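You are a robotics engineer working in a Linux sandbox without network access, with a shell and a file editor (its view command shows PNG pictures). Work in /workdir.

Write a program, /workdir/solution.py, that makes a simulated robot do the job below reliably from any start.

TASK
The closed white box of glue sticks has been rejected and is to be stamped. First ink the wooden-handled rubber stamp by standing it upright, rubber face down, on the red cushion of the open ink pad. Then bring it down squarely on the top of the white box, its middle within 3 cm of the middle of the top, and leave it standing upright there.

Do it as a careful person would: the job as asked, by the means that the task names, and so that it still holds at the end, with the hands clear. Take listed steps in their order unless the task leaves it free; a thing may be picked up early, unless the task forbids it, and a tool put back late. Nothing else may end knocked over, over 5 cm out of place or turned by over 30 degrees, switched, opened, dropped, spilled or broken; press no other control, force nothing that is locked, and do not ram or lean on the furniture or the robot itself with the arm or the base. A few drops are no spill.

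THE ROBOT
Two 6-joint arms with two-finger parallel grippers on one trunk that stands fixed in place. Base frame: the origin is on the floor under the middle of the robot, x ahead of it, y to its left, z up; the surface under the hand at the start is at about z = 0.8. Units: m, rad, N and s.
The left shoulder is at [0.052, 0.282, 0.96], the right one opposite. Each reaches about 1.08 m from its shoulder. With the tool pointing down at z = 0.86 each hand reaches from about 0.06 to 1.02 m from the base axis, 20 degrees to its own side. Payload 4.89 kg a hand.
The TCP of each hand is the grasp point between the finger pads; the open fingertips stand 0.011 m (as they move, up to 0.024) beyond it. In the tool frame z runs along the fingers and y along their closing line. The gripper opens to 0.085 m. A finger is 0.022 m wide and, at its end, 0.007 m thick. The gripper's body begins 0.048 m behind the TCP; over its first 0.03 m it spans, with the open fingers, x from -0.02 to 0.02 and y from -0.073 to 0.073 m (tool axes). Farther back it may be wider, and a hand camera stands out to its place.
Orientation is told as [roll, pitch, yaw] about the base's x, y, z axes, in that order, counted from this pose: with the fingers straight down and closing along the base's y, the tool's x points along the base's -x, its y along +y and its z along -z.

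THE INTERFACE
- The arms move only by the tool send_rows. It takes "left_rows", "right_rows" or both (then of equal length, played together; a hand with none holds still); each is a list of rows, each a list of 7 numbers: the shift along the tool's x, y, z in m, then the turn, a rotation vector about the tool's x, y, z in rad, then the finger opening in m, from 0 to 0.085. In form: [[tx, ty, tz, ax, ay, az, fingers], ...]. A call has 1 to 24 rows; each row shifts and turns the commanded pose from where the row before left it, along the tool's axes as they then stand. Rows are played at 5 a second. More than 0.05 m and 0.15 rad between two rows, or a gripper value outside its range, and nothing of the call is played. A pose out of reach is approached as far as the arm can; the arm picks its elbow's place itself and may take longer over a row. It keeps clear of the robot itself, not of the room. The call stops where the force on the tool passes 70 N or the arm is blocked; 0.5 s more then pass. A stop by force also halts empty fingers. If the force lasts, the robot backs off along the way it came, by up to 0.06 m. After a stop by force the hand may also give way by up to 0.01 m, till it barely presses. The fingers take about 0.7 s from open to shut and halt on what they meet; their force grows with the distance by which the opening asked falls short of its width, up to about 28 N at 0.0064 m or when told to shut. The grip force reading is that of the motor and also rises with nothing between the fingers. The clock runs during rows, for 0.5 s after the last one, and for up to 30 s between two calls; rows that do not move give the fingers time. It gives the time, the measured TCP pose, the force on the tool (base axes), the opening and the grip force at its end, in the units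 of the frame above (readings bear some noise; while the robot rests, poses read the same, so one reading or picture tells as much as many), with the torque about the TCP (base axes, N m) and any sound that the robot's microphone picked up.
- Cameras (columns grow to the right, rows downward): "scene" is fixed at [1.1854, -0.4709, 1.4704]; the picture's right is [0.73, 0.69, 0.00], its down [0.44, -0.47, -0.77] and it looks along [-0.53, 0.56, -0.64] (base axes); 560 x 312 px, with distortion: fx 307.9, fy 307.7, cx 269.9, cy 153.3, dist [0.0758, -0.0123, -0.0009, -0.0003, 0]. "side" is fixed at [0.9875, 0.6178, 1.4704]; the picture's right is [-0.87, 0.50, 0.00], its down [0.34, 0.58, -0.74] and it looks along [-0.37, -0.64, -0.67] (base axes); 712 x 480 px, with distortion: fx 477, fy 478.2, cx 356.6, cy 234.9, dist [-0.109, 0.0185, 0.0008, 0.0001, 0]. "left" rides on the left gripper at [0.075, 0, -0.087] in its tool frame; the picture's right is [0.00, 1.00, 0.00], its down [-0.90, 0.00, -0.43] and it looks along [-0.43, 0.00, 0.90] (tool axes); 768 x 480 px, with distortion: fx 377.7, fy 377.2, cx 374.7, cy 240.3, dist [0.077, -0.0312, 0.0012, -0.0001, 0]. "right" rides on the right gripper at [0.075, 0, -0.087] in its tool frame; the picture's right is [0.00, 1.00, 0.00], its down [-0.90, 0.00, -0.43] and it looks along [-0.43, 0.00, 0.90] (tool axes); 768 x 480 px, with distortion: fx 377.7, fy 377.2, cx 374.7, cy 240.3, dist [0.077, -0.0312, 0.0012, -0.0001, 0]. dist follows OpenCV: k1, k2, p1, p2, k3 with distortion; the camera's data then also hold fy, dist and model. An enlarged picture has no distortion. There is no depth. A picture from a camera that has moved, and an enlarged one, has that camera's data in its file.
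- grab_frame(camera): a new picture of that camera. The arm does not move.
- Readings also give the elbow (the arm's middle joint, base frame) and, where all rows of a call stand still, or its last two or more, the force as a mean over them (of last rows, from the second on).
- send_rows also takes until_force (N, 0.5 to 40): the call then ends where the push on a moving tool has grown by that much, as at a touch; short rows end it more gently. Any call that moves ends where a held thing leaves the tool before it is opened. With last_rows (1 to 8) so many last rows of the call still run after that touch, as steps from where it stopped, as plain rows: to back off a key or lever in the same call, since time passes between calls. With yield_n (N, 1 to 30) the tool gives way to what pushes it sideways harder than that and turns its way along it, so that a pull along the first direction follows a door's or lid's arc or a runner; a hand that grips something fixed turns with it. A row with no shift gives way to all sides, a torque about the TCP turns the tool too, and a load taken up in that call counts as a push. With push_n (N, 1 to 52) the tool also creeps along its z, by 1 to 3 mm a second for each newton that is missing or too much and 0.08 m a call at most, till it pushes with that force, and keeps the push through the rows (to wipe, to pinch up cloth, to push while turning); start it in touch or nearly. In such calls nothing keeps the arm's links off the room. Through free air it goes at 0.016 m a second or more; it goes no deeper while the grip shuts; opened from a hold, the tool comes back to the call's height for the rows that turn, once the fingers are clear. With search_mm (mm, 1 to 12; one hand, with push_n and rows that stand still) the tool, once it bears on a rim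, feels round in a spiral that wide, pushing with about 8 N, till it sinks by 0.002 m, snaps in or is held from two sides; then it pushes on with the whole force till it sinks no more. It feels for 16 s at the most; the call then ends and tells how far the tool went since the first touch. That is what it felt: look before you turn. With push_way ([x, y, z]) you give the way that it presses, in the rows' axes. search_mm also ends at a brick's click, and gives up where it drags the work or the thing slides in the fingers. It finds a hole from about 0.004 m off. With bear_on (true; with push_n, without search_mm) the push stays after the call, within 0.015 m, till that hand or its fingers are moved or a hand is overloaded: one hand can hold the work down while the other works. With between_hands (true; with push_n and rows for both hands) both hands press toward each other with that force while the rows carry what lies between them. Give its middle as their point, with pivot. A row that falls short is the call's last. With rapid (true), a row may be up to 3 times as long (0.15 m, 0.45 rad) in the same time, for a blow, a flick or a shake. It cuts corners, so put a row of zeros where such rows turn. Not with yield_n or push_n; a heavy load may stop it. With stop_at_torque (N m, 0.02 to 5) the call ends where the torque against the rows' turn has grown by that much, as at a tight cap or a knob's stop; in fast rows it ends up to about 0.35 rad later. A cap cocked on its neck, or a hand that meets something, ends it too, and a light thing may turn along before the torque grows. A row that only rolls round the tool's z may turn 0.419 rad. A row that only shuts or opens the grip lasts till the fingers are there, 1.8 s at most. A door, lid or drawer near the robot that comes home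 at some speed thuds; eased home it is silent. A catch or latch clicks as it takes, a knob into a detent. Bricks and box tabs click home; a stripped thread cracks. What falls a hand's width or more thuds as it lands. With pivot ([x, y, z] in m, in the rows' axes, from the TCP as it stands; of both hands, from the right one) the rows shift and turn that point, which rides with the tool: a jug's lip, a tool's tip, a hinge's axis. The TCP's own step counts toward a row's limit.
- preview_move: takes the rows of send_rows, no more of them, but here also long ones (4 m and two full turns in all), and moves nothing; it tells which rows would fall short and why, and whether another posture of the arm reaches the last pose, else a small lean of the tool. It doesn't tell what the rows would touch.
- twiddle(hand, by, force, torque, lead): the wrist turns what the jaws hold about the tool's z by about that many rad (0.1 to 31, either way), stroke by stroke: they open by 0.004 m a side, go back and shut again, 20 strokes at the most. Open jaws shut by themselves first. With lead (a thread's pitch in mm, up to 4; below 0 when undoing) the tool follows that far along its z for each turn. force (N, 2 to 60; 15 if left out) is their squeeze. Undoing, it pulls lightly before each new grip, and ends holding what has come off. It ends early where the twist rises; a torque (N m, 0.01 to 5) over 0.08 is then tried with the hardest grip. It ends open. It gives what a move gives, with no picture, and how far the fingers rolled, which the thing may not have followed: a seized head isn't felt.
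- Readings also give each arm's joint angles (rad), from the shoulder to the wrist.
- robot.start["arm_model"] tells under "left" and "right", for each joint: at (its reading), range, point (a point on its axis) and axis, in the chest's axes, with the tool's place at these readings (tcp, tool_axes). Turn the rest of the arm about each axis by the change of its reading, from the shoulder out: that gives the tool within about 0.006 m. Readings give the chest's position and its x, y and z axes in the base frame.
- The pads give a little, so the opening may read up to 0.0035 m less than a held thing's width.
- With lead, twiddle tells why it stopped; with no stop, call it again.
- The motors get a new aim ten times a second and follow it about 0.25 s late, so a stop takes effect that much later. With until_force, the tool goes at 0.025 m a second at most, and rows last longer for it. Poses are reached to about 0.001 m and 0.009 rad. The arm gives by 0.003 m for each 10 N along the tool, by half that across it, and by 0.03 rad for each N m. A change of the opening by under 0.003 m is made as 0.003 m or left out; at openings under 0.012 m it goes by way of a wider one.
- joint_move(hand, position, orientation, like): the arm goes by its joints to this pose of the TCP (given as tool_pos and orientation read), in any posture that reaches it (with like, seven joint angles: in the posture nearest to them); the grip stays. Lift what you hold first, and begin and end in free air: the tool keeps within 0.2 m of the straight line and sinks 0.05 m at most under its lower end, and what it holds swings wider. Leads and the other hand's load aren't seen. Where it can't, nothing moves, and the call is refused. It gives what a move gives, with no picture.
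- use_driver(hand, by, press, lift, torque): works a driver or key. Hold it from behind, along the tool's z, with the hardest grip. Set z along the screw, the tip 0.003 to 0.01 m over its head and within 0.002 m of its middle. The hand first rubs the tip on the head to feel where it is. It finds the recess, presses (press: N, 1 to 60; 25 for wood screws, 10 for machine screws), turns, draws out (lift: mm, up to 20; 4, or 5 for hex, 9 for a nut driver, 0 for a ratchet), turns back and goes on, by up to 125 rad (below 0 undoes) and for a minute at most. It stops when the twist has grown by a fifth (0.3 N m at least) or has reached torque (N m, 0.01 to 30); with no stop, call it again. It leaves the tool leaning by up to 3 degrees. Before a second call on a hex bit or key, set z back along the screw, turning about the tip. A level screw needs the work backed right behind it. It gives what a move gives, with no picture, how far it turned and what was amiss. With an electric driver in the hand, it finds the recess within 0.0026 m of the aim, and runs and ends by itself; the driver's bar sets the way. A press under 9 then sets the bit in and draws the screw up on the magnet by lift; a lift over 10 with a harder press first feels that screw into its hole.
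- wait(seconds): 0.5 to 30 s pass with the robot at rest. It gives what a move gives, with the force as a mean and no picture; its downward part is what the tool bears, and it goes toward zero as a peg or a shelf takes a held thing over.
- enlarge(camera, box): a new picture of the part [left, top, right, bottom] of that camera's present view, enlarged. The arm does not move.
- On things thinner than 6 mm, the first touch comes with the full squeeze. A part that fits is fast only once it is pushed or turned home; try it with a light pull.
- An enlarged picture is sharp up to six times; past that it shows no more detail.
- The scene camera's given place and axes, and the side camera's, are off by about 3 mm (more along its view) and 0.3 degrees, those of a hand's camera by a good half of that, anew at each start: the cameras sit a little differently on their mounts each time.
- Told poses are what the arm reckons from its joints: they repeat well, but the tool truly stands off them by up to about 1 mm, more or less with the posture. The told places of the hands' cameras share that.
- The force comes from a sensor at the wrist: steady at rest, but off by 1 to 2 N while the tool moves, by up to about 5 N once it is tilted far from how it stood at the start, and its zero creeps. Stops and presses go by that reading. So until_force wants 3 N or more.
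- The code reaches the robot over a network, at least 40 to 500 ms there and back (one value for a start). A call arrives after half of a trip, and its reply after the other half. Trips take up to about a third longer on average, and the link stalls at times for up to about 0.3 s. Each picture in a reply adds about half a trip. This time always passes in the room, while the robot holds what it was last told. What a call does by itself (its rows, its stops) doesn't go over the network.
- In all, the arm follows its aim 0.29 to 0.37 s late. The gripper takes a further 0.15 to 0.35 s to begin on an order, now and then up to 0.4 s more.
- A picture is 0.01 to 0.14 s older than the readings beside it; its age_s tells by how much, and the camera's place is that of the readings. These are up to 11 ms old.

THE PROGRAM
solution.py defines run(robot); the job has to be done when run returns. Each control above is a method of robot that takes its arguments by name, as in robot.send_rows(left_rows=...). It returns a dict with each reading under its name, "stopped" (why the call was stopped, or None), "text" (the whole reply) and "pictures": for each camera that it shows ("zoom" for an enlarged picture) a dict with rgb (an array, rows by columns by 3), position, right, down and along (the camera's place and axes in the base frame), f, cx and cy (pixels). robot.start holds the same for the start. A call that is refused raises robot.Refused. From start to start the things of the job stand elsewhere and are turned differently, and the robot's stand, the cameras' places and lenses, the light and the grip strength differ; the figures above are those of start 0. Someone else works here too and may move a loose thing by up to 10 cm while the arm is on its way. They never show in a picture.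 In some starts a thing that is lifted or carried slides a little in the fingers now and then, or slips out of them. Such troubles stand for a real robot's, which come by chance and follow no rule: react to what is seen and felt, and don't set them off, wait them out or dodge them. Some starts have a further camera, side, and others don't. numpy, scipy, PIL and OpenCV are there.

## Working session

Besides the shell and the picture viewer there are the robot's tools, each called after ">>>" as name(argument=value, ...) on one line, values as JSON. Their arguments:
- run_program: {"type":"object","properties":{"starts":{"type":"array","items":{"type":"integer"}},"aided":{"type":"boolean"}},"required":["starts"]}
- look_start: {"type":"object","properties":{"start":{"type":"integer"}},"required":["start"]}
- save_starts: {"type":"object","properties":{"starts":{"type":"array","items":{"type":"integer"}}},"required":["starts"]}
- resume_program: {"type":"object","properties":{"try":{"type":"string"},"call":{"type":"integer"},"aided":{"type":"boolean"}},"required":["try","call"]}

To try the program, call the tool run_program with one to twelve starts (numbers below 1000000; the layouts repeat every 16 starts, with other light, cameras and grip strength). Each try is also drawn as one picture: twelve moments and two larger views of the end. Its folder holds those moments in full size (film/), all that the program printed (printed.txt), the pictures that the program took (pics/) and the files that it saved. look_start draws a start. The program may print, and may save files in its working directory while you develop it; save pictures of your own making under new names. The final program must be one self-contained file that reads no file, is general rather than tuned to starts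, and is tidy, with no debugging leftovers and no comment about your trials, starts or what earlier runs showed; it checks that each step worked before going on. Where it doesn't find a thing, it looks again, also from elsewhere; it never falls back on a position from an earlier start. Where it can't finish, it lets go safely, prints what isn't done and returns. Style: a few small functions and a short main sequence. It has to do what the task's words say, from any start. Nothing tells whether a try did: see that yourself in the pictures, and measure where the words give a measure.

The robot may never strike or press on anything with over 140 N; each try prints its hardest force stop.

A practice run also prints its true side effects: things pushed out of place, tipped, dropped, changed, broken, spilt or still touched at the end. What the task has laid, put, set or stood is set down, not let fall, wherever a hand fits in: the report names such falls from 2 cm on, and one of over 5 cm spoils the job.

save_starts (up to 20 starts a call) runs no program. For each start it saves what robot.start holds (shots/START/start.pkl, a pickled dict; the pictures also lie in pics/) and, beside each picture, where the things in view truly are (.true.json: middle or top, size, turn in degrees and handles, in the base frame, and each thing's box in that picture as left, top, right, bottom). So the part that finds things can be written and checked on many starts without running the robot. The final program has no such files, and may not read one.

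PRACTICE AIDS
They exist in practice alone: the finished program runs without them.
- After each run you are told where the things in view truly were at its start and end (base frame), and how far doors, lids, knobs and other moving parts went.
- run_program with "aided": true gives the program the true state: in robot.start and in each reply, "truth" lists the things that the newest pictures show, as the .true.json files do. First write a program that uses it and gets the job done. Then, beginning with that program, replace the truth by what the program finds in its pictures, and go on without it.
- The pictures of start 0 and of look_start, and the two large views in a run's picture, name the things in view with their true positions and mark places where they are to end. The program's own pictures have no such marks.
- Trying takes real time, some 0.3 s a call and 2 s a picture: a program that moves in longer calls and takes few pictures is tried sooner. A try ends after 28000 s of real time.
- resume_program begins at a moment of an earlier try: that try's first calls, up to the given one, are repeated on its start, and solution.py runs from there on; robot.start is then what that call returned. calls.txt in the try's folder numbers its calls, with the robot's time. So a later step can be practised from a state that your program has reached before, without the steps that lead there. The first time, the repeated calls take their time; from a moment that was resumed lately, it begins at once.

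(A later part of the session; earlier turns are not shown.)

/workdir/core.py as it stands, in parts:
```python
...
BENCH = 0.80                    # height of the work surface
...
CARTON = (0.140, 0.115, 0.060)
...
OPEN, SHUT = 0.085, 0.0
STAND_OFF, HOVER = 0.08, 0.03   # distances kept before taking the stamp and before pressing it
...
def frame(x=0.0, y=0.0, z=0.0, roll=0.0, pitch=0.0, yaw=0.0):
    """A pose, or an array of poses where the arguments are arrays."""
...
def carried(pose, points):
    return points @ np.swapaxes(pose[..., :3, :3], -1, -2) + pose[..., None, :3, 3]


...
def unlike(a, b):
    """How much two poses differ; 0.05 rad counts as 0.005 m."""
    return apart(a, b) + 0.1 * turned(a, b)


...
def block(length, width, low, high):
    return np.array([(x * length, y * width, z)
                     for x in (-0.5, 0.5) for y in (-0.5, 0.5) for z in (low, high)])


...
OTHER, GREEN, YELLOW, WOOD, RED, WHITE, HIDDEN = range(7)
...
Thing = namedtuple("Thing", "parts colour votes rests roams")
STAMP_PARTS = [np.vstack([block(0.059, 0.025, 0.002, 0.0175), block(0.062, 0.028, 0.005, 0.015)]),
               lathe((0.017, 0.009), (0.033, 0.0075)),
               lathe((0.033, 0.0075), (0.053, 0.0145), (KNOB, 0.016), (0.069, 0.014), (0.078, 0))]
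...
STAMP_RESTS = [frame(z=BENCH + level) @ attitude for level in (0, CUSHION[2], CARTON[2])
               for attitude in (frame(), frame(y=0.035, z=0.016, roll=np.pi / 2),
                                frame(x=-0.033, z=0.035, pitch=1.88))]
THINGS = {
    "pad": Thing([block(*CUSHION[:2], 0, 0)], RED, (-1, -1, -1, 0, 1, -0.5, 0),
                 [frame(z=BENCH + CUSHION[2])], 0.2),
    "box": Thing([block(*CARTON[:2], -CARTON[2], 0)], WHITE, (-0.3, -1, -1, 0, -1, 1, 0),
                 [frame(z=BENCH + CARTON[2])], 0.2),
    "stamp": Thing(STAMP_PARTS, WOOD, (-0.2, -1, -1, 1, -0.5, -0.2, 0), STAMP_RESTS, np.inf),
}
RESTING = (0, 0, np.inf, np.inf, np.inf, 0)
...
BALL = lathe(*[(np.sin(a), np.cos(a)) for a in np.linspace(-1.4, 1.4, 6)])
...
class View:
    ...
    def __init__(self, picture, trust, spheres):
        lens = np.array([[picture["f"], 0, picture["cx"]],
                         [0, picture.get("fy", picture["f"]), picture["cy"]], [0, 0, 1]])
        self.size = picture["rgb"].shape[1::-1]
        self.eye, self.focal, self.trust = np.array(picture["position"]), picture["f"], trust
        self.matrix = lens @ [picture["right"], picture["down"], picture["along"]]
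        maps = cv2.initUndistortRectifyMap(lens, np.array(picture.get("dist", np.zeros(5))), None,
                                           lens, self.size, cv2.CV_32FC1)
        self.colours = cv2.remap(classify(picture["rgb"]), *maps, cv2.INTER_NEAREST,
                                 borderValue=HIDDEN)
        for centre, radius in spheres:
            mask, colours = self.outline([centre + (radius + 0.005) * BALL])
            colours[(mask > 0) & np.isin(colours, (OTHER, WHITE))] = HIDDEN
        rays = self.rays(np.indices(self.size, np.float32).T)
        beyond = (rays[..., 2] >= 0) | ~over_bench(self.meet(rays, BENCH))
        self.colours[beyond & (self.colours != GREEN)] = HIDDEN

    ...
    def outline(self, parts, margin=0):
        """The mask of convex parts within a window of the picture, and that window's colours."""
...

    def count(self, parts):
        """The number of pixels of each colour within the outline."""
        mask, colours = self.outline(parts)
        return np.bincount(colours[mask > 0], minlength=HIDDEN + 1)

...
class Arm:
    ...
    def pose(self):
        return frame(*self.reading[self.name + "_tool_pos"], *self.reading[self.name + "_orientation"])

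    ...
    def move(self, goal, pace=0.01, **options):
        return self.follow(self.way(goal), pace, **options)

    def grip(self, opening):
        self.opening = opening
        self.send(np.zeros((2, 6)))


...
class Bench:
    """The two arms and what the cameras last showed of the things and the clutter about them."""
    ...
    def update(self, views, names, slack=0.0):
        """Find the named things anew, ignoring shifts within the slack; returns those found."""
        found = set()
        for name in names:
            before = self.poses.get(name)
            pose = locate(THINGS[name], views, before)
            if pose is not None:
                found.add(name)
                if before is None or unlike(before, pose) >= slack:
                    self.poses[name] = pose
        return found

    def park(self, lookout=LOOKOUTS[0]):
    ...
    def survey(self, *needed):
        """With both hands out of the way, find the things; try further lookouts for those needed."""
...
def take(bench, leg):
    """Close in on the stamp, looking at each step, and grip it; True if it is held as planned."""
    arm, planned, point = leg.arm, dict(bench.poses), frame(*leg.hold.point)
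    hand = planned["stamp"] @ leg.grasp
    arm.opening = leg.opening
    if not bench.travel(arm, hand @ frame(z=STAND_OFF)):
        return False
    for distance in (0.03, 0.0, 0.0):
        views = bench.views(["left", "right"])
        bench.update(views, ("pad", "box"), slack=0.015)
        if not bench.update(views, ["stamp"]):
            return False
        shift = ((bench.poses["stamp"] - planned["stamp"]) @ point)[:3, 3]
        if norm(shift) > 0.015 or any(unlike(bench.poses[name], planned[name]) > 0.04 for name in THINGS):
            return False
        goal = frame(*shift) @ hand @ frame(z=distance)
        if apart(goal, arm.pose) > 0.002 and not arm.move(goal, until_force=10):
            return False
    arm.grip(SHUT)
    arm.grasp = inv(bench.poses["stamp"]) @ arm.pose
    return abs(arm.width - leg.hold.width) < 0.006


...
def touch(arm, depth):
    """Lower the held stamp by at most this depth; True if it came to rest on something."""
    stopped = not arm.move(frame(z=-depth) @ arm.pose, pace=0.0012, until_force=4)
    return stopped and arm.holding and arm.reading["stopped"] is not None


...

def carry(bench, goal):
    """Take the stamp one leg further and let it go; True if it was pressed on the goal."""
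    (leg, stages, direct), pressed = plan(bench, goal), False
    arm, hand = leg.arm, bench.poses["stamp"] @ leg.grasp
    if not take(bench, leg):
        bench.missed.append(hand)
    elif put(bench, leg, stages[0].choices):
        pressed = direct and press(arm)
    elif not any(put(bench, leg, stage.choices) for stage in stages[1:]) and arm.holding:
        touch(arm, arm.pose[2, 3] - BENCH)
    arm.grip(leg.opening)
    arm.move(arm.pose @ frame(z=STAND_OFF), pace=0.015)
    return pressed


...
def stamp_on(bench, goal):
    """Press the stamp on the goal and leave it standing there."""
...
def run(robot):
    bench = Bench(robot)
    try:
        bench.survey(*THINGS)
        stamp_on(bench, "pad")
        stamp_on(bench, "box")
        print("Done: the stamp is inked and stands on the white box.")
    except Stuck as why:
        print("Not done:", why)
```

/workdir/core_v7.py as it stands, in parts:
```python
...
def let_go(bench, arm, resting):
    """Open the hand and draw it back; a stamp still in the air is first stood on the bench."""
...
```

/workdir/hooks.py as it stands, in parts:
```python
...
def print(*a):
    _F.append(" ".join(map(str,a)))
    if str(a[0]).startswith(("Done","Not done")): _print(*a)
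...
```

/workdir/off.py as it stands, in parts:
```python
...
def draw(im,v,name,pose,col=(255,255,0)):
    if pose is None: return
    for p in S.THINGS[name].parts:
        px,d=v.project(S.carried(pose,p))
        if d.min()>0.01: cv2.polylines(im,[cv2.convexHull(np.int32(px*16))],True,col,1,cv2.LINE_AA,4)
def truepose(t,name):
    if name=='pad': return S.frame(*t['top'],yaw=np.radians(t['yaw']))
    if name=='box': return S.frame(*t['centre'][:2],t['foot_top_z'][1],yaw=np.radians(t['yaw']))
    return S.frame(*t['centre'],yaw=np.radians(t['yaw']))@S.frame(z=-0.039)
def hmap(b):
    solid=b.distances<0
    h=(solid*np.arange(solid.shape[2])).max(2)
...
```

```bash
cd /workdir && cat hooks.py drop.py sm.sh; ls runs; cat runs/009_start12/dev.txt | cut -c1-220
```

```text
# ================= development hooks
import pickle as _pk, time as _tm
_LOG=[]; _R={}
_F=[]; _print=print
def print(*a):
    _F.append(" ".join(map(str,a)))
    if str(a[0]).startswith(("Done","Not done")): _print(*a)
def _truth(r):
    th=r.get('truth'); T={}
    for t in th or []:
        if t['name']=='rubber stamp': T['stamp']=t
        if t['name']=='despatch pad': T['pad']=t
        if t['name']=='inner box' and t['centre'][1]>-0.33: T['box']=t
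    return T
def _fmt(p):
    if p is None: return 'None'
    return '(%.4f %.4f %.4f yaw %.1f tilt %.1f)'%(*p[:3,3],np.degrees(np.arctan2(p[1,0],p[0,0])),np.degrees(tilt(p)))
def _err(name,p):
    t=_R.get('T',{}).get(name)
    if t is None or p is None: return ''
    mid={'stamp':0.039,'pad':0,'box':-0.03}[name]
    e=(p@frame(z=mid))[:3,3]-(t.get('centre') or t['top'])
    dy=(np.degrees(np.arctan2(p[1,0],p[0,0]))-t['yaw']+90)%180-90
    return 'ERR %s mm yaw %.1f truetilt %s'%(np.round(e*1000,1),dy,t.get('tilt'))
class _Rob:
    def __init__(s,r): s.r=r; s.start=r.start; s.Refused=r.Refused; s.n=0; _R['T']=_truth(r.start)
    def grab_frame(s,**k):
        r=s.r.grab_frame(**k); s.n+=1; _R['T'].update(_truth(r))
        b=_R['bench']
        _LOG.append(dict(call=s.n,cam=k['camera'],pic=r['pictures'][k['camera']],truth=dict(_R['T']),group=_R['g'],read={a.name:{q:v for q,v in a.reading.items() if q not in('pictures','text')} for a in b.arms},opening={a.name:a.opening for a in b.arms},poses=dict(b.poses)))
        return r
    def send_rows(s,**k):
        r=s.r.send_rows(**k); s.n+=1; _R['T'].update(_truth(r))
        h='left' if 'left_rows' in k else 'right'
        print('  #%d t=%.1f %s n=%d %s pos %s ori %s F %s w %.4f el %.2f j6 %.2f %s'%(s.n,r['t'],h[0],len(k[h+'_rows']),{a:b for a,b in k.items() if a in('until_force','push_n')} or '',r[h+'_tool_pos'],r[h+'_orientation'],r[h+'_force'],r[h+'_width'],r[h+'_joint angles'][3],r[h+'_joint angles'][6],(r['stopped'] or '')[:110]))
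        extra=[l for l in r['text'].split('\n') if not l.startswith(('t:','left','right','chest','stopped'))]
        if extra: print('     TEXT',extra)
        return r
    def __getattr__(s,n): return getattr(s.r,n)
def _wrap():
    g=globals()
    v0=Bench.views
    def views(self,c): _R['bench']=self; _R['g']=_R.get('g',0)+1; return v0(self,c)
    Bench.views=views
    l0=locate
    def loc(thing,views,*a,**k):
        t=_tm.process_time(); p=l0(thing,views,*a,**k); name=[n for n in THINGS if THINGS[n] is thing][0]
        print('   g%d %-5s %s m=%.2f %.1fs %s'%(_R['g'],name,_fmt(p),match(thing,views,p) if p is not None else 0,_tm.process_time()-t,_err(name,p))); return p
    g['locate']=loc
    h0=check_grasp
    def hg(arm,views):
        old=arm.grasp; _LOG[-1]['grasp']=old; _LOG[-1]['hand']=arm.name; h0(arm,views); q=arm.pose@inv(old); p=arm.pose@inv(arm.grasp); big=unlike(p,q)>0.006
        print('   g%d HELD%s %s m=%.2f (%.2f) %s'%(_R['g'],'*' if big else ' ',_fmt(p),match(THINGS['stamp'],views,p),match(THINGS['stamp'],views,q),_err('stamp',p)),('| prior '+_err('stamp',q)) if big else '')
    g['check_grasp']=hg
    p0=plan
    def pl(bench,goal):
        t=_tm.process_time(); leg,st,end=p0(bench,goal); a=bench.poses['stamp']@leg.grasp; b=leg.spot@leg.grasp; _R['goal']=goal
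        print('PLAN',goal,'stage',3-len(st),leg.arm.name,'hold',leg.hold.width,'cost %.2f'%leg.cost,'pick',leg.arm.coordinates(a).round(3),'put',leg.arm.coordinates(b).round(3),'slack',leg.arm.posture(np.array([a,b]))[0].round(3),'room',bench.room(*leg.arm.spheres(np.array([a,b]),leg.opening)).round(3),'%.1fs'%(_tm.process_time()-t)); return leg,st,end
    g['plan']=pl
    for n in ('take','put','touch','press','stands_on'):
        def mk(n,f):
            def w(*a,**k):
                r=f(*a,**k); print('STEP',n,r); return r
            return w
        g[n]=mk(n,g[n])
_wrap()
_run=run
def run(robot):
    try: _run(_Rob(robot))
    finally: _pk.dump(_LOG,open("log.pkl","wb")); open("dev.txt","w").write("\n".join(_F)+"\n")

# ================= practice only: let the stamp fall once on the way, to exercise the recovery
_t0=Bench.travel
def _travel(self,arm,goal):
    if 'rng' not in _R:
        _R['rng']=np.random.default_rng(int(self.robot.start['pictures']['scene']['rgb'].sum())); _R['when']=_R['rng'].choice(['pad','box'],p=[.35,.65])
    if arm.holding and _R.get('goal')==_R['when'] and not _R.get('dropped'):
        _R['dropped']=True; rng=_R['rng']; f=rng.uniform(0.1,1.0)
        a,b=arm.coordinates(arm.pose),arm.coordinates(goal); c=a+f*(b-a); c[2]=max(a[2]+0.04,b[2])+0.01; c[3]+=rng.uniform(-.45,.45); c[4]+=rng.uniform(-.3,.1)
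        _t0(self,arm,frame(*c)); arm.grip(0.05); arm.grip(SHUT); print('DROPPED at',c.round(3)); return False
    return _t0(self,arm,goal)
Bench.travel=_travel
#!/bin/bash
# short summary of runs
for r in "$@"; do f=$r/dev.txt; [ -f $f ] || f=$r/printed.txt; echo "=== $r"; grep -v '^  #\| pad  \| box  ' $f | cut -c1-${W:-190}; grep 'left the tool\|blocked\|70' $f | grep 'stopped' | grep -v 'changed by as much' | cut -c1-220; done
002_start0
005_start0
005_start12
006_start0
006_start10
006_start12
006_start8
007_start1
007_start10
007_start11
007_start13
007_start2
007_start3
007_start4
007_start5
007_start6
007_start7
007_start8
007_start9
008_start12
009_start12
   g1 pad   (1.0881 0.1819 0.8140 yaw 107.0 tilt 0.0) m=0.85 0.2s ERR [-2.9  0.9  0. ] mm yaw 0.0 truetilt None
   g1 box   (0.9605 -0.1458 0.8600 yaw 94.8 tilt 0.0) m=0.93 0.2s ERR [2.5 1.2 0. ] mm yaw 1.8 truetilt 0
   g1 stamp (1.0106 0.0058 0.8160 yaw 46.8 tilt 90.0) m=0.87 0.6s ERR [-1.9  2.1  0. ] mm yaw -0.2 truetilt 89
PLAN pad stage 2 left hold 0.061 cost 7.59 pick [ 1.014  0.003  0.828  0.    -0.785 -0.754] put [ 0.797  0.01   0.828  0.    -0.785 -1.801] slack [0.022 0.113] room [0.006 0.013] 0.1s
  #3 t=89.8 l n=23  pos [0.9713, 0.0396, 0.8844] ori [0.002, -0.784, -0.758] F [0.0, -0.4, 0.7] w 0.0853 el 0.86 j6 -0.45 
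   g2 pad   (1.0929 0.1776 0.8140 yaw 106.8 tilt 0.0) m=0.88 0.0s ERR [ 1.9 -3.4  0. ] mm yaw -0.2 truetilt None
   g2 box   (0.9602 -0.1506 0.8600 yaw 93.7 tilt 0.0) m=0.96 0.0s ERR [ 2.2 -3.6  0. ] mm yaw 0.7 truetilt 0
   g2 stamp (1.0148 0.0008 0.8160 yaw 46.4 tilt 90.0) m=0.89 0.0s ERR [ 2. -3.  0.] mm yaw -0.6 truetilt 89
  #6 t=93.9 l n=8 {'until_force': 10} pos [1.0025, 0.0125, 0.8494] ori [-0.005, -0.789, -0.752] F [0.7, -0.1, 0.9] w 0.0853 el 0.60 j6 -0.42 
   g3 pad   None m=0.00 0.3s 
   g3 box   (0.9612 -0.1500 0.8600 yaw 96.5 tilt 0.0) m=0.93 0.0s ERR [ 3.2 -3.   0. ] mm yaw 3.5 truetilt 0
   g3 stamp (1.0131 0.0028 0.8160 yaw 46.9 tilt 90.0) m=0.90 0.0s ERR [ 0.6 -0.8  0. ] mm yaw -0.1 truetilt 89
  #9 t=97.2 l n=5 {'until_force': 10} pos [1.0162, -0.0006, 0.8275] ori [0.0, -0.782, -0.758] F [0.4, -0.1, 0.8] w 0.0853 el 0.41 j6 -0.42 
   g4 pad   (1.0252 -0.0062 0.8140 yaw 150.4 tilt 0.0) m=0.54 0.3s ERR [ -65.8 -187.2    0. ] mm yaw 43.4 truetilt None
   g4 box   (0.9590 -0.1493 0.8600 yaw 93.7 tilt 0.0) m=0.93 0.0s ERR [ 1.  -2.3  0. ] mm yaw 0.7 truetilt 0
   g4 stamp (1.0121 0.0027 0.8160 yaw 48.6 tilt 90.0) m=0.95 0.1s ERR [ 0.3 -0.1  0. ] mm yaw 1.6 truetilt 89
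STEP take False
  #12 t=99.4 l n=2  pos [1.0162, -0.0005, 0.8276] ori [0.0, -0.782, -0.758] F [0.5, 0.2, 1.0] w 0.0853 el 0.41 j6 -0.42 
  #13 t=101.8 l n=8  pos [0.9753, 0.0385, 0.8839] ori [0.002, -0.784, -0.758] F [0.8, 0.1, 0.5] w 0.0853 el 0.84 j6 -0.45 
  #14 t=107.5 l n=23  pos [0.6595, 0.3789, 1.22] ori [-0.003, -0.524, -0.744] F [0.5, -0.7, 0.3] w 0.0853 el 1.51 j6 -1.03 
   g5 pad   (1.0899 0.1795 0.8140 yaw 106.3 tilt 0.0) m=0.85 0.2s ERR [-1.1 -1.5  0. ] mm yaw -0.7 truetilt None
   g5 box   (0.9609 -0.1461 0.8600 yaw 94.6 tilt 0.0) m=0.94 0.0s ERR [2.9 0.9 0. ] mm yaw 1.6 truetilt 0
   g5 stamp (1.0105 0.0056 0.8160 yaw 47.2 tilt 90.0) m=0.86 0.0s ERR [-1.9  2.2  0. ] mm yaw 0.2 truetilt 89
PLAN pad stage 2 left hold 0.061 cost 8.05 pick [1.014 0.003 0.828 0.    0.785 2.395] put [0.797 0.05  0.828 0.    0.785 1.348] slack [0.022 0.125] room [0.004 0.013] 0.1s
  #17 t=113.4 l n=19  pos [0.7627, 0.2672, 1.1074] ori [0.002, -0.087, 0.299] F [-0.4, -0.1, -0.3] w 0.0853 el 1.08 j6 0.34 
  #18 t=118.0 l n=19  pos [0.8663, 0.1547, 0.9946] ori [0.002, 0.344, 1.349] F [-0.4, -0.2, -0.7] w 0.0853 el 0.58 j6 1.40 
  #19 t=122.7 l n=19  pos [0.9703, 0.0422, 0.8827] ori [-0.004, 0.78, 2.388] F [-0.4, 0.9, 0.9] w 0.0853 el 0.87 j6 2.69 
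   g6 pad   (1.0865 0.1784 0.8140 yaw 107.3 tilt 0.0) m=0.95 0.0s ERR [-4.5 -2.6  0. ] mm yaw 0.3 truetilt None
   g6 box   (0.9582 -0.1460 0.8600 yaw 93.9 tilt 0.0) m=0.96 0.0s ERR [0.2 1.  0. ] mm yaw 0.9 truetilt 0
   g6 stamp (1.0119 0.0048 0.8160 yaw 46.2 tilt 90.0) m=0.87 0.0s ERR [-1.   0.8  0. ] mm yaw -0.8 truetilt 89
  #22 t=126.6 l n=8 {'until_force': 10} pos [0.9993, 0.016, 0.8487] ori [0.003, 0.785, 2.401] F [-1.3, 0.5, 0.6] w 0.0853 el 0.63 j6 2.73 
   g7 pad   None m=0.00 0.2s 
   g7 box   (0.9573 -0.1451 0.8600 yaw 93.6 tilt 0.0) m=0.95 0.0s ERR [-0.7  1.9  0. ] mm yaw 0.6 truetilt 0
   g7 stamp (1.0117 0.0039 0.8160 yaw 47.1 tilt 90.0) m=0.85 0.0s ERR [-0.7  0.3  0. ] mm yaw 0.1 truetilt 89
  #25 t=129.9 l n=6 {'until_force': 10} pos [1.0156, 0.0009, 0.8277] ori [-0.005, 0.787, 2.395] F [-0.5, 0.0, -0.4] w 0.0853 el 0.44 j6 2.73 
   g8 pad   None m=0.00 0.2s 
   g8 box   (0.9565 -0.1452 0.8600 yaw 93.1 tilt 0.0) m=0.90 0.1s ERR [-1.5  1.8  0. ] mm yaw 0.1 truetilt 0
   g8 stamp (1.0116 0.0033 0.8160 yaw 47.5 tilt 90.0) m=0.82 0.0s ERR [-0.7 -0.1  0. ] mm yaw 0.5 truetilt 89
  #28 t=133.7 l n=2  pos [1.0156, 0.001, 0.8279] ori [-0.003, 0.787, 2.395] F [0.0, -0.2, -0.3] w 0.0621 el 0.44 j6 2.73 
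STEP take True
  #29 t=137.1 l n=17  pos [0.9975, 0.0053, 0.973] ori [0.0, 0.787, 2.319] F [-0.2, 0.3, 0.2] w 0.0000 el 0.50 j6 2.66 stopped in row 10 (left hand): the held thing left the tool; the commanded pose is now the measured on
STEP put False
  #30 t=139.1 l n=2  pos [0.9975, 0.0053, 0.9732] ori [-0.001, 0.787, 2.318] F [0.0, 0.2, 0.3] w 0.0847 el 0.50 j6 2.66 
  #31 t=141.6 l n=8  pos [0.9585, 0.0465, 1.0298] ori [-0.001, 0.787, 2.318] F [0.3, 0.4, -0.3] w 0.0847 el 0.81 j6 2.62 
  #32 t=146.4 l n=19  pos [0.8349, 0.1592, 1.0927] ori [-0.002, 0.351, 1.297] F [0.7, 0.5, -0.8] w 0.0847 el 0.45 j6 1.34 
  #33 t=151.1 l n=19  pos [0.7596, 0.2687, 1.1568] ori [-0.001, -0.082, 0.274] F [0.7, -0.5, -0.4] w 0.0847 el 0.95 j6 0.30 
  #34 t=155.7 l n=19  pos [0.66, 0.3796, 1.2202] ori [0.002, -0.52, -0.747] F [-0.5, 0.0, -0.5] w 0.0847 el 1.50 j6 -1.03 
   g9 pad   (1.0880 0.1820 0.8140 yaw 104.1 tilt 0.0) m=0.84 0.0s ERR [-3.  1.  0.] mm yaw -2.9 truetilt None
   g9 box   (0.9613 -0.1457 0.8600 yaw 93.8 tilt 0.0) m=0.94 0.0s ERR [3.3 1.3 0. ] mm yaw 0.8 truetilt 0
   g9 stamp (0.9253 0.0743 0.8160 yaw -100.6 tilt 90.0) m=0.94 0.5s ERR [1.9 0.4 0. ] mm yaw 1.4 truetilt 89
PLAN pad stage 0 left hold 0.031 cost 11.12 pick [ 0.861  0.086  0.829 -0.    -0.611 -0.184] put [ 1.069  0.182  0.88   0.     0.96  -2.795] slack [0.179 0.014] room [ 0.014 -0.002] 0.0s
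  #37 t=161.7 l n=19  pos [0.8142, 0.0934, 0.8943] ori [0.002, -0.607, -0.185] F [0.9, 0.2, 0.6] w 0.0589 el 1.50 j6 0.06 
   g10 pad   (1.0910 0.1816 0.8140 yaw 104.2 tilt 0.0) m=0.85 0.0s ERR [0.  0.6 0. ] mm yaw -2.8 truetilt None
   g10 box   (0.9649 -0.1473 0.8600 yaw 93.6 tilt 0.0) m=0.92 0.0s ERR [ 6.9 -0.3  0. ] mm yaw 0.6 truetilt 0
   g10 stamp (0.9257 0.0725 0.8160 yaw -102.1 tilt 90.0) m=0.95 0.0s ERR [ 2.6 -0.4  0. ] mm yaw -0.1 truetilt 89
  #40 t=165.6 l n=8 {'until_force': 10} pos [0.8447, 0.0896, 0.8525] ori [-0.003, -0.618, -0.183] F [-0.1, -0.3, 0.7] w 0.0589 el 1.41 j6 0.06 
   g11 pad   (1.0880 0.1820 0.8140 yaw 104.1 tilt 0.0) m=0.86 0.0s ERR [-3.  1.  0.] mm yaw -2.9 truetilt None
   g11 box   (0.9635 -0.1476 0.8600 yaw 91.2 tilt 0.0) m=0.92 0.0s ERR [ 5.5 -0.6  0. ] mm yaw -1.8 truetilt 0
   g11 stamp (0.9256 0.0729 0.8160 yaw -101.4 tilt 90.0) m=0.94 0.0s ERR [ 2.4 -0.3  0. ] mm yaw 0.6 truetilt 89
  #43 t=168.4 l n=5 {'until_force': 10} pos [0.8607, 0.0857, 0.8284] ori [0.002, -0.606, -0.185] F [-0.4, 0.2, 0.0] w 0.0589 el 1.35 j6 0.05 
   g12 pad   (1.0868 0.1805 0.8140 yaw 107.2 tilt 0.0) m=0.86 0.0s ERR [-4.2 -0.5  0. ] mm yaw 0.2 truetilt None
   g12 box   (0.9634 -0.1465 0.8600 yaw 95.3 tilt 0.0) m=0.92 0.0s ERR [5.4 0.5 0. ] mm yaw 2.3 truetilt 0
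   g12 stamp (0.9258 0.0727 0.8160 yaw -101.7 tilt 90.0) m=0.95 0.0s ERR [ 2.6 -0.4  0. ] mm yaw 0.3 truetilt 89
  #46 t=171.1 l n=2  pos [0.8607, 0.0856, 0.8287] ori [0.002, -0.606, -0.185] F [-0.3, 0.2, 0.7] w 0.0304 el 1.35 j6 0.05 
STEP take True
  #47 t=176.8 l n=23  pos [0.9091, 0.1077, 0.9111] ori [0.011, -0.246, -0.786] F [-0.5, 0.1, -0.7] w 0.0304 el 0.75 j6 -0.60 
  #48 t=182.2 l n=23  pos [0.8849, 0.1518, 0.9373] ori [0.015, 0.188, -1.496] F [0.7, -0.9, -1.7] w 0.0304 el 0.37 j6 -1.28 
  #49 t=187.6 l n=23  pos [0.9652, 0.177, 0.964] ori [0.028, 0.616, -2.208] F [0.1, 0.3, -1.4] w 0.0304 el 0.39 j6 -2.04 
  #50 t=193.1 l n=23  pos [1.0699, 0.1819, 0.9096] ori [0.042, 0.965, -2.77] F [0.2, -0.5, 0.6] w 0.0304 el 0.39 j6 -2.80 
   g13 HELD  (1.0814 0.1861 0.8435 yaw 110.1 tilt 0.5) m=0.92 (0.91) ERR [-0.5 -0.2 -1.5] mm yaw 1.1 truetilt 1 
   g13 pad   (1.0868 0.1787 0.8140 yaw 108.6 tilt 0.0) m=0.89 0.0s ERR [-4.2 -2.3  0. ] mm yaw 1.6 truetilt None
   g13 box   (0.9616 -0.1455 0.8600 yaw 94.5 tilt 0.0) m=0.95 0.0s ERR [3.6 1.5 0. ] mm yaw 1.5 truetilt 0
  #53 t=195.3 l n=4  pos [1.0693, 0.1821, 0.8952] ori [0.058, 0.964, -2.757] F [1.4, -0.6, 0.6] w 0.0304 el 0.40 j6 -2.79 
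   g14 HELD  (1.0808 0.1854 0.8294 yaw 110.2 tilt 0.4) m=0.93 (0.93) ERR [-1.3 -0.4 -1.6] mm yaw 1.2 truetilt 1 
   g14 pad   (1.0871 0.1768 0.8140 yaw 112.4 tilt 0.0) m=0.92 0.0s ERR [-3.9 -4.2  0. ] mm yaw 5.4 truetilt None
   g14 box   (0.9616 -0.1459 0.8600 yaw 94.3 tilt 0.0) m=0.95 0.0s ERR [3.6 1.1 0. ] mm yaw 1.3 truetilt 0
  #56 t=197.9 l n=5  pos [1.0676, 0.1783, 0.8954] ori [0.045, 0.965, -2.829] F [0.8, 0.0, 0.9] w 0.0304 el 0.47 j6 -2.85 
   g15 HELD  (1.0795 0.1810 0.8309 yaw 106.2 tilt 1.0) m=0.94 (0.93) ERR [-1.2 -0.1 -0.1] mm yaw 0.2 truetilt 1 
   g15 pad   (1.0885 0.1785 0.8140 yaw 109.2 tilt 0.0) m=0.87 0.0s ERR [-2.5 -2.5  0. ] mm yaw 2.2 truetilt None
   g15 box   (0.9608 -0.1453 0.8600 yaw 93.8 tilt 0.0) m=0.95 0.0s ERR [2.8 1.7 0. ] mm yaw 0.8 truetilt 0
  #59 t=202.0 l n=13 {'until_force': 4} pos [1.0678, 0.1775, 0.8825] ori [0.045, 0.965, -2.829] F [1.5, -0.3, 0.7] w 0.0304 el 0.46 j6 -2.84 
  #60 t=204.2 l n=13 {'until_force': 4} pos [1.0679, 0.1772, 0.8787] ori [0.044, 0.965, -2.831] F [0.8, -0.9, 2.2] w 0.0304 el 0.46 j6 -2.85 stopped in row 8 (left hand): the force on the tool changed by as much as was a
STEP touch True
   g16 HELD  (1.0792 0.1805 0.8153 yaw 106.4 tilt 0.9) m=0.95 (0.95) ERR [-1.2 -0.9  1.3] mm yaw 0.4 truetilt 1 
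   g16 pad   (1.0882 0.1800 0.8140 yaw 108.2 tilt 0.0) m=0.83 0.0s ERR [-2.8 -1.   0. ] mm yaw 1.2 truetilt None
   g16 box   (0.9622 -0.1442 0.8600 yaw 93.9 tilt 0.0) m=0.95 0.0s ERR [4.2 2.8 0. ] mm yaw 0.9 truetilt 0
STEP put True
  #63 t=206.9 l n=6 {'push_n': 8.0} pos [1.0677, 0.177, 0.8786] ori [0.04, 0.971, -2.834] F [0.9, -1.0, 7.5] w 0.0304 el 0.46 j6 -2.85 
STEP press True
  #64 t=208.9 l n=2  pos [1.0676, 0.1768, 0.8786] ori [0.036, 0.97, -2.836] F [0.5, -0.9, 1.1] w 0.0589 el 0.46 j6 -2.85 
  #65 t=211.3 l n=8  pos [1.0042, 0.1605, 0.9203] ori [0.037, 0.962, -2.838] F [1.2, -1.1, 1.1] w 0.0589 el 0.87 j6 -2.82 
  #66 t=217.0 l n=23  pos [0.8319, 0.2708, 1.069] ori [0.023, 0.218, -1.792] F [0.2, -1.1, -0.3] w 0.0589 el 0.81 j6 -1.71 
  #67 t=222.5 l n=23  pos [0.6596, 0.3816, 1.2186] ori [0.0, -0.524, -0.752] F [0.3, -0.2, -0.2] w 0.0589 el 1.51 j6 -1.04 
   g17 pad   (1.0876 0.1815 0.8140 yaw 107.0 tilt 0.0) m=0.79 0.2s ERR [-3.4  0.5  0. ] mm yaw -0.0 truetilt None
   g17 box   (0.9604 -0.1461 0.8600 yaw 94.8 tilt 0.0) m=0.95 0.0s ERR [2.4 0.9 0. ] mm yaw 1.8 truetilt 0
   g17 stamp (1.0819 0.1822 0.8140 yaw 107.4 tilt 0.0) m=0.89 0.0s ERR [1.9 1.2 0. ] mm yaw 1.4 truetilt 0
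STEP stands_on True
PLAN box stage 0 left hold 0.031 cost 5.28 pick [ 1.082  0.182  0.87   0.    -0.785 -0.262] put [ 0.95  -0.137  0.916 -0.    -0.785 -0.482] slack [0.021 0.017] room [0.023 0.042] 0.0s
  #70 t=228.7 l n=21  pos [1.0263, 0.1975, 0.9259] ori [0.001, -0.78, -0.265] F [0.2, -0.7, 0.3] w 0.0589 el 0.86 j6 -0.15 
   g18 pad   (1.0897 0.1813 0.8140 yaw 107.0 tilt 0.0) m=0.82 0.0s ERR [-1.3  0.3  0. ] mm yaw 0.0 truetilt None
   g18 box   (0.9608 -0.1446 0.8600 yaw 94.5 tilt 0.0) m=0.93 0.0s ERR [2.8 2.4 0. ] mm yaw 1.5 truetilt 0
   g18 stamp (1.0839 0.1798 0.8140 yaw 104.5 tilt 0.0) m=0.91 0.0s ERR [ 3.9 -1.2  0. ] mm yaw -1.5 truetilt 0
  #73 t=232.7 l n=8 {'until_force': 10} pos [1.0638, 0.1849, 0.8918] ori [0.0, -0.787, -0.258] F [-0.2, -0.1, 1.2] w 0.0589 el 0.62 j6 -0.13 
   g19 pad   (1.0904 0.1811 0.8140 yaw 107.1 tilt 0.0) m=0.85 0.0s ERR [-0.6  0.1  0. ] mm yaw 0.1 truetilt None
   g19 box   (0.9623 -0.1449 0.8600 yaw 93.5 tilt 0.0) m=0.96 0.0s ERR [4.3 2.1 0. ] mm yaw 0.5 truetilt 0
   g19 stamp (1.0849 0.1793 0.8140 yaw 104.5 tilt 0.0) m=0.92 0.0s ERR [ 4.9 -1.7  0. ] mm yaw -1.5 truetilt 0
  #76 t=235.7 l n=6 {'until_force': 10} pos [1.0846, 0.1796, 0.8702] ori [0.0, -0.787, -0.258] F [-0.1, -0.5, 0.7] w 0.0589 el 0.41 j6 -0.13 
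   g20 pad   (1.0901 0.1813 0.8140 yaw 107.1 tilt 0.0) m=0.90 0.0s ERR [-0.9  0.3  0. ] mm yaw 0.1 truetilt None
   g20 box   (0.9612 -0.1452 0.8600 yaw 93.9 tilt 0.0) m=0.95 0.0s ERR [3.2 1.8 0. ] mm yaw 0.9 truetilt 0
   g20 stamp (1.0844 0.1793 0.8140 yaw 105.8 tilt 0.0) m=0.93 0.0s ERR [ 4.4 -1.7  0. ] mm yaw -0.2 truetilt 0
  #79 t=238.0 l n=2  pos [1.0846, 0.1796, 0.8703] ori [0.0, -0.787, -0.258] F [-0.2, -0.1, 1.1] w 0.0307 el 0.41 j6 -0.13 
STEP take True
  #80 t=241.9 l n=14  pos [1.0226, 0.0352, 0.9362] ori [-0.005, -0.787, -0.346] F [-0.4, -0.5, 0.1] w 0.0307 el 0.54 j6 -0.08 
  #81 t=245.5 l n=14  pos [0.949, -0.1359, 0.9464] ori [-0.003, -0.786, -0.45] F [-0.4, -0.2, 1.2] w 0.0307 el 0.38 j6 -0.02 
   g21 HELD  (0.9480 -0.1364 0.8906 yaw 94.9 tilt 0.7) m=0.95 (0.94) ERR [ 4.4 -2.1 -0.4] mm yaw 0.9 truetilt 2 
   g21 pad   None m=0.00 0.2s 
   g21 box   (0.9612 -0.1485 0.8600 yaw 93.1 tilt 0.0) m=0.95 0.0s ERR [ 3.2 -1.5  0. ] mm yaw 0.1 truetilt 0
  #84 t=248.1 l n=4  pos [0.9501, -0.1367, 0.9306] ori [0.009, -0.794, -0.461] F [0.0, -0.5, 0.6] w 0.0307 el 0.40 j6 -0.02 
   g22 HELD  (0.9491 -0.1367 0.8750 yaw 94.5 tilt 0.2) m=0.95 (0.95) ERR [ 4.2 -2.6 -0. ] mm yaw 0.5 truetilt 2 
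   g22 pad   None m=0.00 0.2s 
   g22 box   (0.9612 -0.1488 0.8600 yaw 93.1 tilt 0.0) m=0.94 0.0s ERR [ 3.2 -1.8  0. ] mm yaw 0.1 truetilt 0
  #87 t=252.7 l n=22 {'until_force': 4} pos [0.9502, -0.1366, 0.9163] ori [0.01, -0.794, -0.461] F [-0.1, -0.9, 2.2] w 0.0307 el 0.41 j6 -0.02 stopped in row 15 (left hand): the force on the tool changed by as much as wa
STEP touch True
   g23 HELD  (0.9491 -0.1364 0.8611 yaw 94.5 tilt 0.2) m=0.95 (0.95) ERR [ 4.2 -2.5  1.1] mm yaw 0.5 truetilt 1 
   g23 pad   None m=0.00 0.2s 
   g23 box   (0.9613 -0.1488 0.8600 yaw 93.2 tilt 0.0) m=0.94 0.1s ERR [ 3.3 -1.8  0. ] mm yaw 0.2 truetilt 0
STEP put True
  #90 t=255.7 l n=6 {'push_n': 8.0} pos [0.95, -0.1364, 0.9155] ori [0.009, -0.798, -0.461] F [-0.1, -0.7, 8.2] w 0.0307 el 0.41 j6 -0.02 
STEP press True
  #91 t=258.3 l n=2  pos [0.9501, -0.1364, 0.916] ori [0.007, -0.796, -0.459] F [-0.7, -1.3, 1.0] w 0.0589 el 0.41 j6 -0.02 
  #92 t=260.7 l n=8  pos [0.8992, -0.1125, 0.967] ori [0.007, -0.796, -0.459] F [-0.9, -0.3, 1.1] w 0.0589 el 0.82 j6 -0.02 
  #93 t=264.4 l n=13  pos [0.779, 0.1341, 1.0945] ori [0.009, -0.654, -0.609] F [-0.5, 0.0, 0.0] w 0.0589 el 1.50 j6 -0.40 
  #94 t=267.8 l n=13  pos [0.6594, 0.3796, 1.2217] ori [0.002, -0.518, -0.749] F [-1.2, -0.5, -0.4] w 0.0589 el 1.50 j6 -1.03 
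   g24 pad   (1.0878 0.1818 0.8140 yaw 106.0 tilt 0.0) m=0.85 0.0s ERR [-3.2  0.8  0. ] mm yaw -1.0 truetilt None
   g24 box   (0.9610 -0.1461 0.8600 yaw 93.6 tilt 0.0) m=0.94 0.0s ERR [3.  0.9 0. ] mm yaw 0.6 truetilt 0
   g24 stamp (0.9443 -0.1335 0.8600 yaw 95.4 tilt 0.0) m=0.96 0.0s ERR [-0.7  0.5  0. ] mm yaw 1.4 truetilt 0
STEP stands_on True
Done: the stamp is inked and stands on the white box.
```

```bash
cd /workdir && sed -n 326,395p core.py; cat t1.py
```

```text
    def spheres(self, hands, opening):
        """Centres and radii of spheres that cover hand and forearm at these hand poses."""
        own, links = hand_spheres(opening), self.posture(hands)[3]
        return (np.concatenate([carried(hands, own[:, :3]), links], -2),
                np.r_[own[:, 3], np.full(links.shape[-2], 0.046)])

    def coordinates(self, hand):
        """x, y, z, roll, pitch, yaw, with the yaw on the side that the wrist can turn to."""
        roll, pitch, yaw = Rotation.from_matrix(hand[:3, :3]).as_euler("xyz")
        heading = self.posture(hand)[2]
        return np.r_[hand[:3, 3], roll, pitch, heading + (yaw - heading + np.pi) % (2 * np.pi) - np.pi]

    def way(self, goal, rise=0.0, drop=0.0):
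        """Coordinates that go up, across and down to the goal, drawn in where out of reach."""
        start, end, up = self.coordinates(self.pose), self.coordinates(goal), np.eye(6)[2]
        corners = (start, start + rise * up, end + drop * up, end)
        way = np.vstack([np.linspace(a, b, n) for a, b, n in zip(corners, corners[1:], (4, 32, 4))])
        spare = min(0.02, *self.posture(np.array([self.pose, goal]))[0])
        for _ in range(3):
            reach, _, heading, _ = self.posture(frame(*way.T))
            way[:, :2] -= (np.maximum(spare - reach, 0) * [np.cos(heading), np.sin(heading)]).T
        return way

    def send(self, rows, **options):
        """Play rows of shifts and turns; True unless the call was stopped."""
        rows = [[*map(float, row), self.opening] for row in rows]
        self.reading = self.robot.send_rows(**{self.name + "_rows": rows}, **options)
        return self.reading["stopped"] is None

    def follow(self, way, pace, **options):
        """Go along a way at about `pace` m a row, easing in and out; True unless stopped."""
        steps = np.diff(way, axis=0)
        effort = np.maximum(norm(steps[:, :3], axis=1), np.abs(steps[:, 3:]).sum(axis=1) / 3.2)
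        marks = np.r_[0, np.cumsum(effort / pace + 1e-9)]
        calls = int(marks[-1] // 21) + 1
        ease = (1 - np.cos(np.linspace(0, np.pi, int(marks[-1] / calls) + 3))) / 2
        for call in range(calls):
            at = (call + np.r_[ease, 1]) * marks[-1] / calls
            poses = frame(*[np.interp(at, marks, column) for column in way.T])
            moves = inv(poses[:-1]) @ poses[1:]
            rows = np.c_[moves[:, :3, 3], Rotation.from_matrix(moves[:, :3, :3]).as_rotvec()]
            if not self.send(rows * (-1, 1, -1, -1, 1, -1), **options) or apart(self.pose, poses[-1]) > 0.015:
                return False
        return True

    def move(self, goal, pace=0.01, **options):
        return self.follow(self.way(goal), pace, **options)

    def grip(self, opening):
        self.opening = opening
        self.send(np.zeros((2, 6)))


# ---------------------------------------------------------------- the bench

class Bench:
    """The two arms and what the cameras last showed of the things and the clutter about them."""

    CELL = 0.01

    def __init__(self, robot):
        self.robot = robot
        self.arms = [Arm(robot, "left"), Arm(robot, "right")]
        self.fixed = [name for name in robot.start["pictures"] if name not in ("left", "right")]
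        self.poses, self.distances, self.missed = {}, None, []

    def views(self, cameras):
        spheres = [s for arm in self.arms for s in zip(*arm.spheres(arm.pose, arm.width))]
        return [View(self.robot.grab_frame(camera=name)["pictures"][name],
from hb import *
import sys
ims=[]
run=sys.argv[1]
G=groups(run)
for g in map(int,sys.argv[2:]):
    es=G[g]; b,vs=bench_for(es)
    p=b.poses.get('stamp'); q=S.locate(S.THINGS['stamp'],vs,p)
    hand=[e for e in es if 'hand' in e]
    if hand:
        arm=b.arms[['left','right'].index(hand[0]['hand'])]; arm.grasp=hand[0]['grasp']; p=arm.pose@inv(arm.grasp); S.check_grasp(arm,vs); q=arm.pose@inv(arm.grasp)
    c=np.array(es[-1]['truth']['stamp']['centre'])
    for e,v in zip(es,vs):
        im=und(e['pic']); lab=PAL[v.colours]
        draw(lab,v,'stamp',p); draw(lab,v,'stamp',q,(255,0,0))
        (x,y),d=v.project(c); r=int(max(0.075*v.focal/max(d,0.05),30))
        M=np.array([[190/r,0,190-x*190/r],[0,190/r,190-y*190/r]])
        ims+=[cv2.warpAffine(im,M,(380,380),flags=cv2.INTER_CUBIC),cv2.warpAffine(lab,M,(380,380),flags=cv2.INTER_NEAREST if r<190 else cv2.INTER_LINEAR)]
cv2.imwrite('v/a.png',mont(ims,4,380))
```

```bash
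cd /workdir && cat hb.py | head -60; python t1.py runs/009_start12 4 8
```

```text
from off import *
from numpy.linalg import inv,norm
from scipy.spatial.transform import Rotation as Ro
import os
def truestamp(t):
    c=np.array(t['centre']); ax=np.array(t['handles'][0])-c; ax/=norm(ax)
    # keep the direction of the lean, take its size from the told tilt
    h=ax[:2]/max(norm(ax[:2]),1e-9); tl=np.radians(t['tilt']); z=np.r_[h*np.sin(tl),np.cos(tl)]
    yw=np.radians(t['yaw']); x=np.array([np.cos(yw),np.sin(yw),0.]); x[2]=-(x@z)/z[2]; x/=norm(x)
    P=np.eye(4); P[:3,:3]=np.c_[x,np.cross(z,x),z]; P[:3,3]=c
    return P@S.frame(z=-0.039)
def held(runs,step=1):
    out=[]
    for r in runs:
        n=0
        for g,es in groups(r).items():
            h=[e for e in es if 'hand' in e]
            if not h: continue
            n+=1
            if n%step and len(out)>0 and r in('runs/006_start8','runs/006_start10'): continue
            b,vs=bench_for(es); i=['left','right'].index(h[0]['hand'])
            out.append(dict(run=r,g=g,arm=b.arms[i],views=vs,i=i,true=truestamp(es[-1]['truth']['stamp']),grasp=h[0]['grasp'],pic=es[i]['pic']))
    return out
def errs(p,T):
    d=(p[:3,3]-T[:3,3])*1000
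    tl=np.degrees(np.arccos(np.clip(p[:3,2]@T[:3,2],-1,1)))
    l=inv(T)@p; yw=(np.degrees(np.arctan2(l[1,0],l[0,0]))+90)%180-90
    return np.r_[norm(d[:2]),d[2],tl,yw]
def report(name,E):
    E=np.array(E); A=np.abs(E)
    print('%-26s xy med %.1f p90 %.1f max %.1f | z mean %.1f p90 %.1f max %.1f | tilt med %.1f p90 %.1f max %.1f | yaw p90 %.1f max %.1f'%(name,np.median(A[:,0]),np.percentile(A[:,0],90),A[:,0].max(),E[:,1].mean(),np.percentile(A[:,1],90),A[:,1].max(),np.median(A[:,2]),np.percentile(A[:,2],90),A[:,2].max(),np.percentile(A[:,3],90),A[:,3].max()))
```

View /workdir/v/a.png

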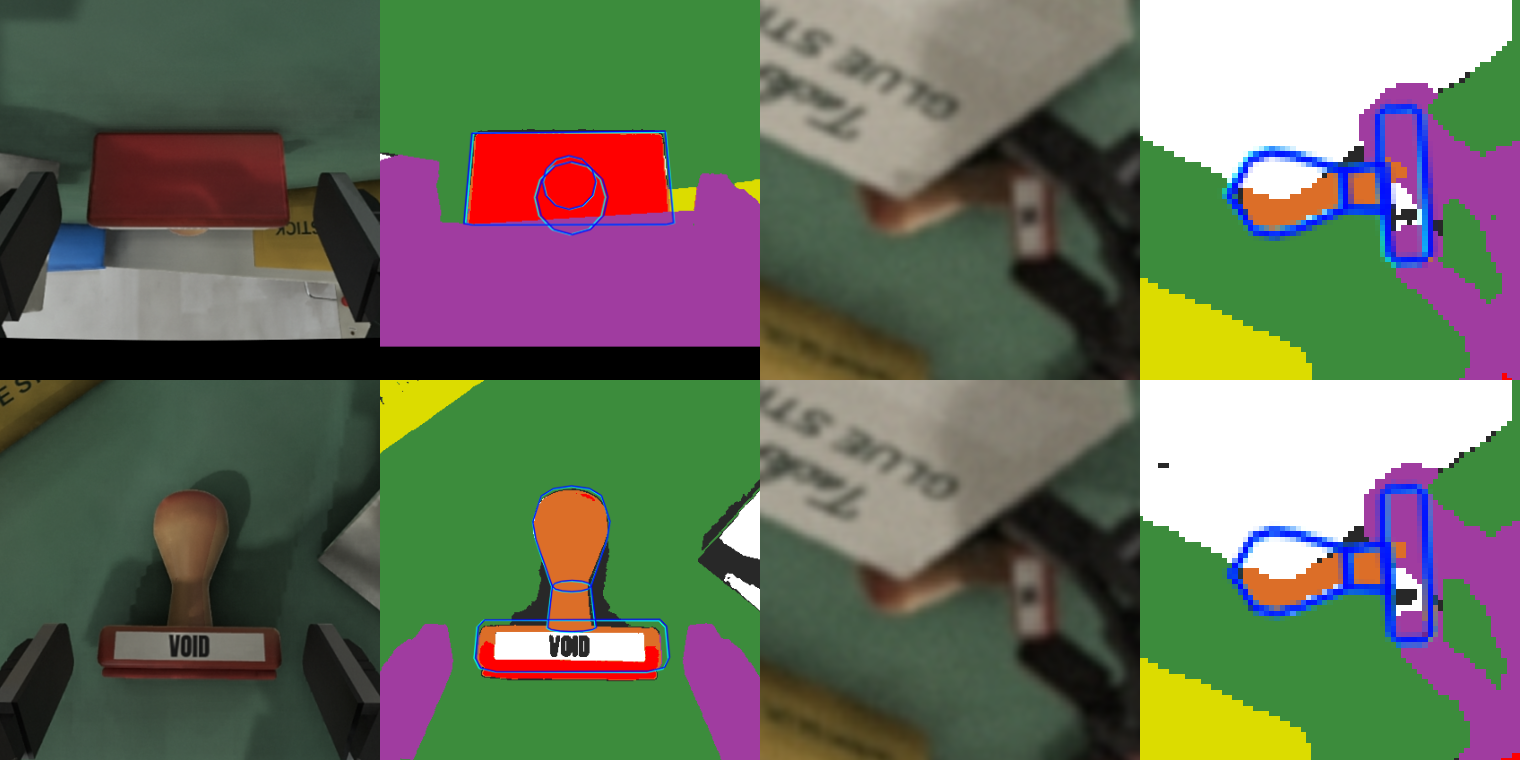

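```bash
cd /workdir && cp core.py core_v9.py && python - <<'E'
s=open('core.py').read()
def rep(a,b):
    global s
    assert s.count(a)==1,(s.count(a),a)
    s=s.replace(a,b)
rep('''            mask, colours = self.outline([centre + (radius + 0.005) * BALL])
            colours[(mask > 0) & np.isin(colours, (OTHER, WHITE))] = HIDDEN
''','''            self.recolour([centre + (radius + 0.005) * BALL], (OTHER, WHITE), HIDDEN)
''')
rep('''    def count(self, parts):''','''    def recolour(self, parts, old, new):
        mask, colours = self.outline(parts)
        colours[(mask > 0) & np.isin(colours, old)] = new

    def count(self, parts):''')
rep('''THINGS = {
    "pad"''','''THINGS = {
    "stamp": Thing(STAMP_PARTS, WOOD, (-0.2, -1, -1, 1, -0.5, -0.2, 0), STAMP_RESTS, np.inf),
    "pad"''')
rep('''                 [frame(z=BENCH + CARTON[2])], 0.2),
    "stamp": Thing(STAMP_PARTS, WOOD, (-0.2, -1, -1, 1, -0.5, -0.2, 0), STAMP_RESTS, np.inf),
''','''                 [frame(z=BENCH + CARTON[2])], 0.2),
''')
rep('''            if pose is not None:
                found.add(name)
                if before is None or unlike(before, pose) >= slack:
                    self.poses[name] = pose
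        return found
''','''            if pose is None:
                continue
            found.add(name)
            if before is None or unlike(before, pose) >= slack:
                self.poses[name] = pose
            if name == "stamp":     # its red face must not be taken for the cushion
                for view in views:
                    view.recolour([carried(pose, block(0.066, 0.034, -0.003, 0.006))], RED, WOOD)
        return found
''')
rep('''        bench.update(views, ("pad", "box"), slack=0.015)
        if not bench.update(views, ["stamp"]):
            return False
''','''        if not bench.update(views, ["stamp"]):
            return False
        bench.update(views, ("pad", "box"), slack=0.015)
''')
rep('''def carry(bench, goal):''','''def let_go(arm, opening):
    """Open the fingers and draw the hand back along them."""
    arm.grip(opening)
    arm.move(arm.pose @ frame(z=STAND_OFF), pace=0.015)


def carry(bench, goal):''')
rep('''    arm.grip(leg.opening)
    arm.move(arm.pose @ frame(z=STAND_OFF), pace=0.015)
    return pressed
''','''    let_go(arm, leg.opening)
    return pressed
''')
rep('''    bench = Bench(robot)
    try:
        bench.survey(*THINGS)
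        stamp_on(bench, "pad")
        stamp_on(bench, "box")
        print("Done: the stamp is inked and stands on the white box.")
    except Stuck as why:
        print("Not done:", why)''','''    bench, left_to_do = Bench(robot), "inking the stamp and stamping the box"
    try:
        bench.survey(*THINGS)
        stamp_on(bench, "pad")
        left_to_do = "stamping the box"
        stamp_on(bench, "box")
        print("Done: the stamp is inked and stands on the white box.")
    except (Stuck, robot.Refused) as why:
        for arm in bench.arms:
            if arm.holding:
                touch(arm, arm.pose[2, 3] - BENCH)
                let_go(arm, OPEN)
        print(f"Not done: {left_to_do} ({why}).")''')
open('core.py','w').write(s)
E
cat core.py hooks.py > solution.py; python -c "import solution"
```

```text
(no output)
```

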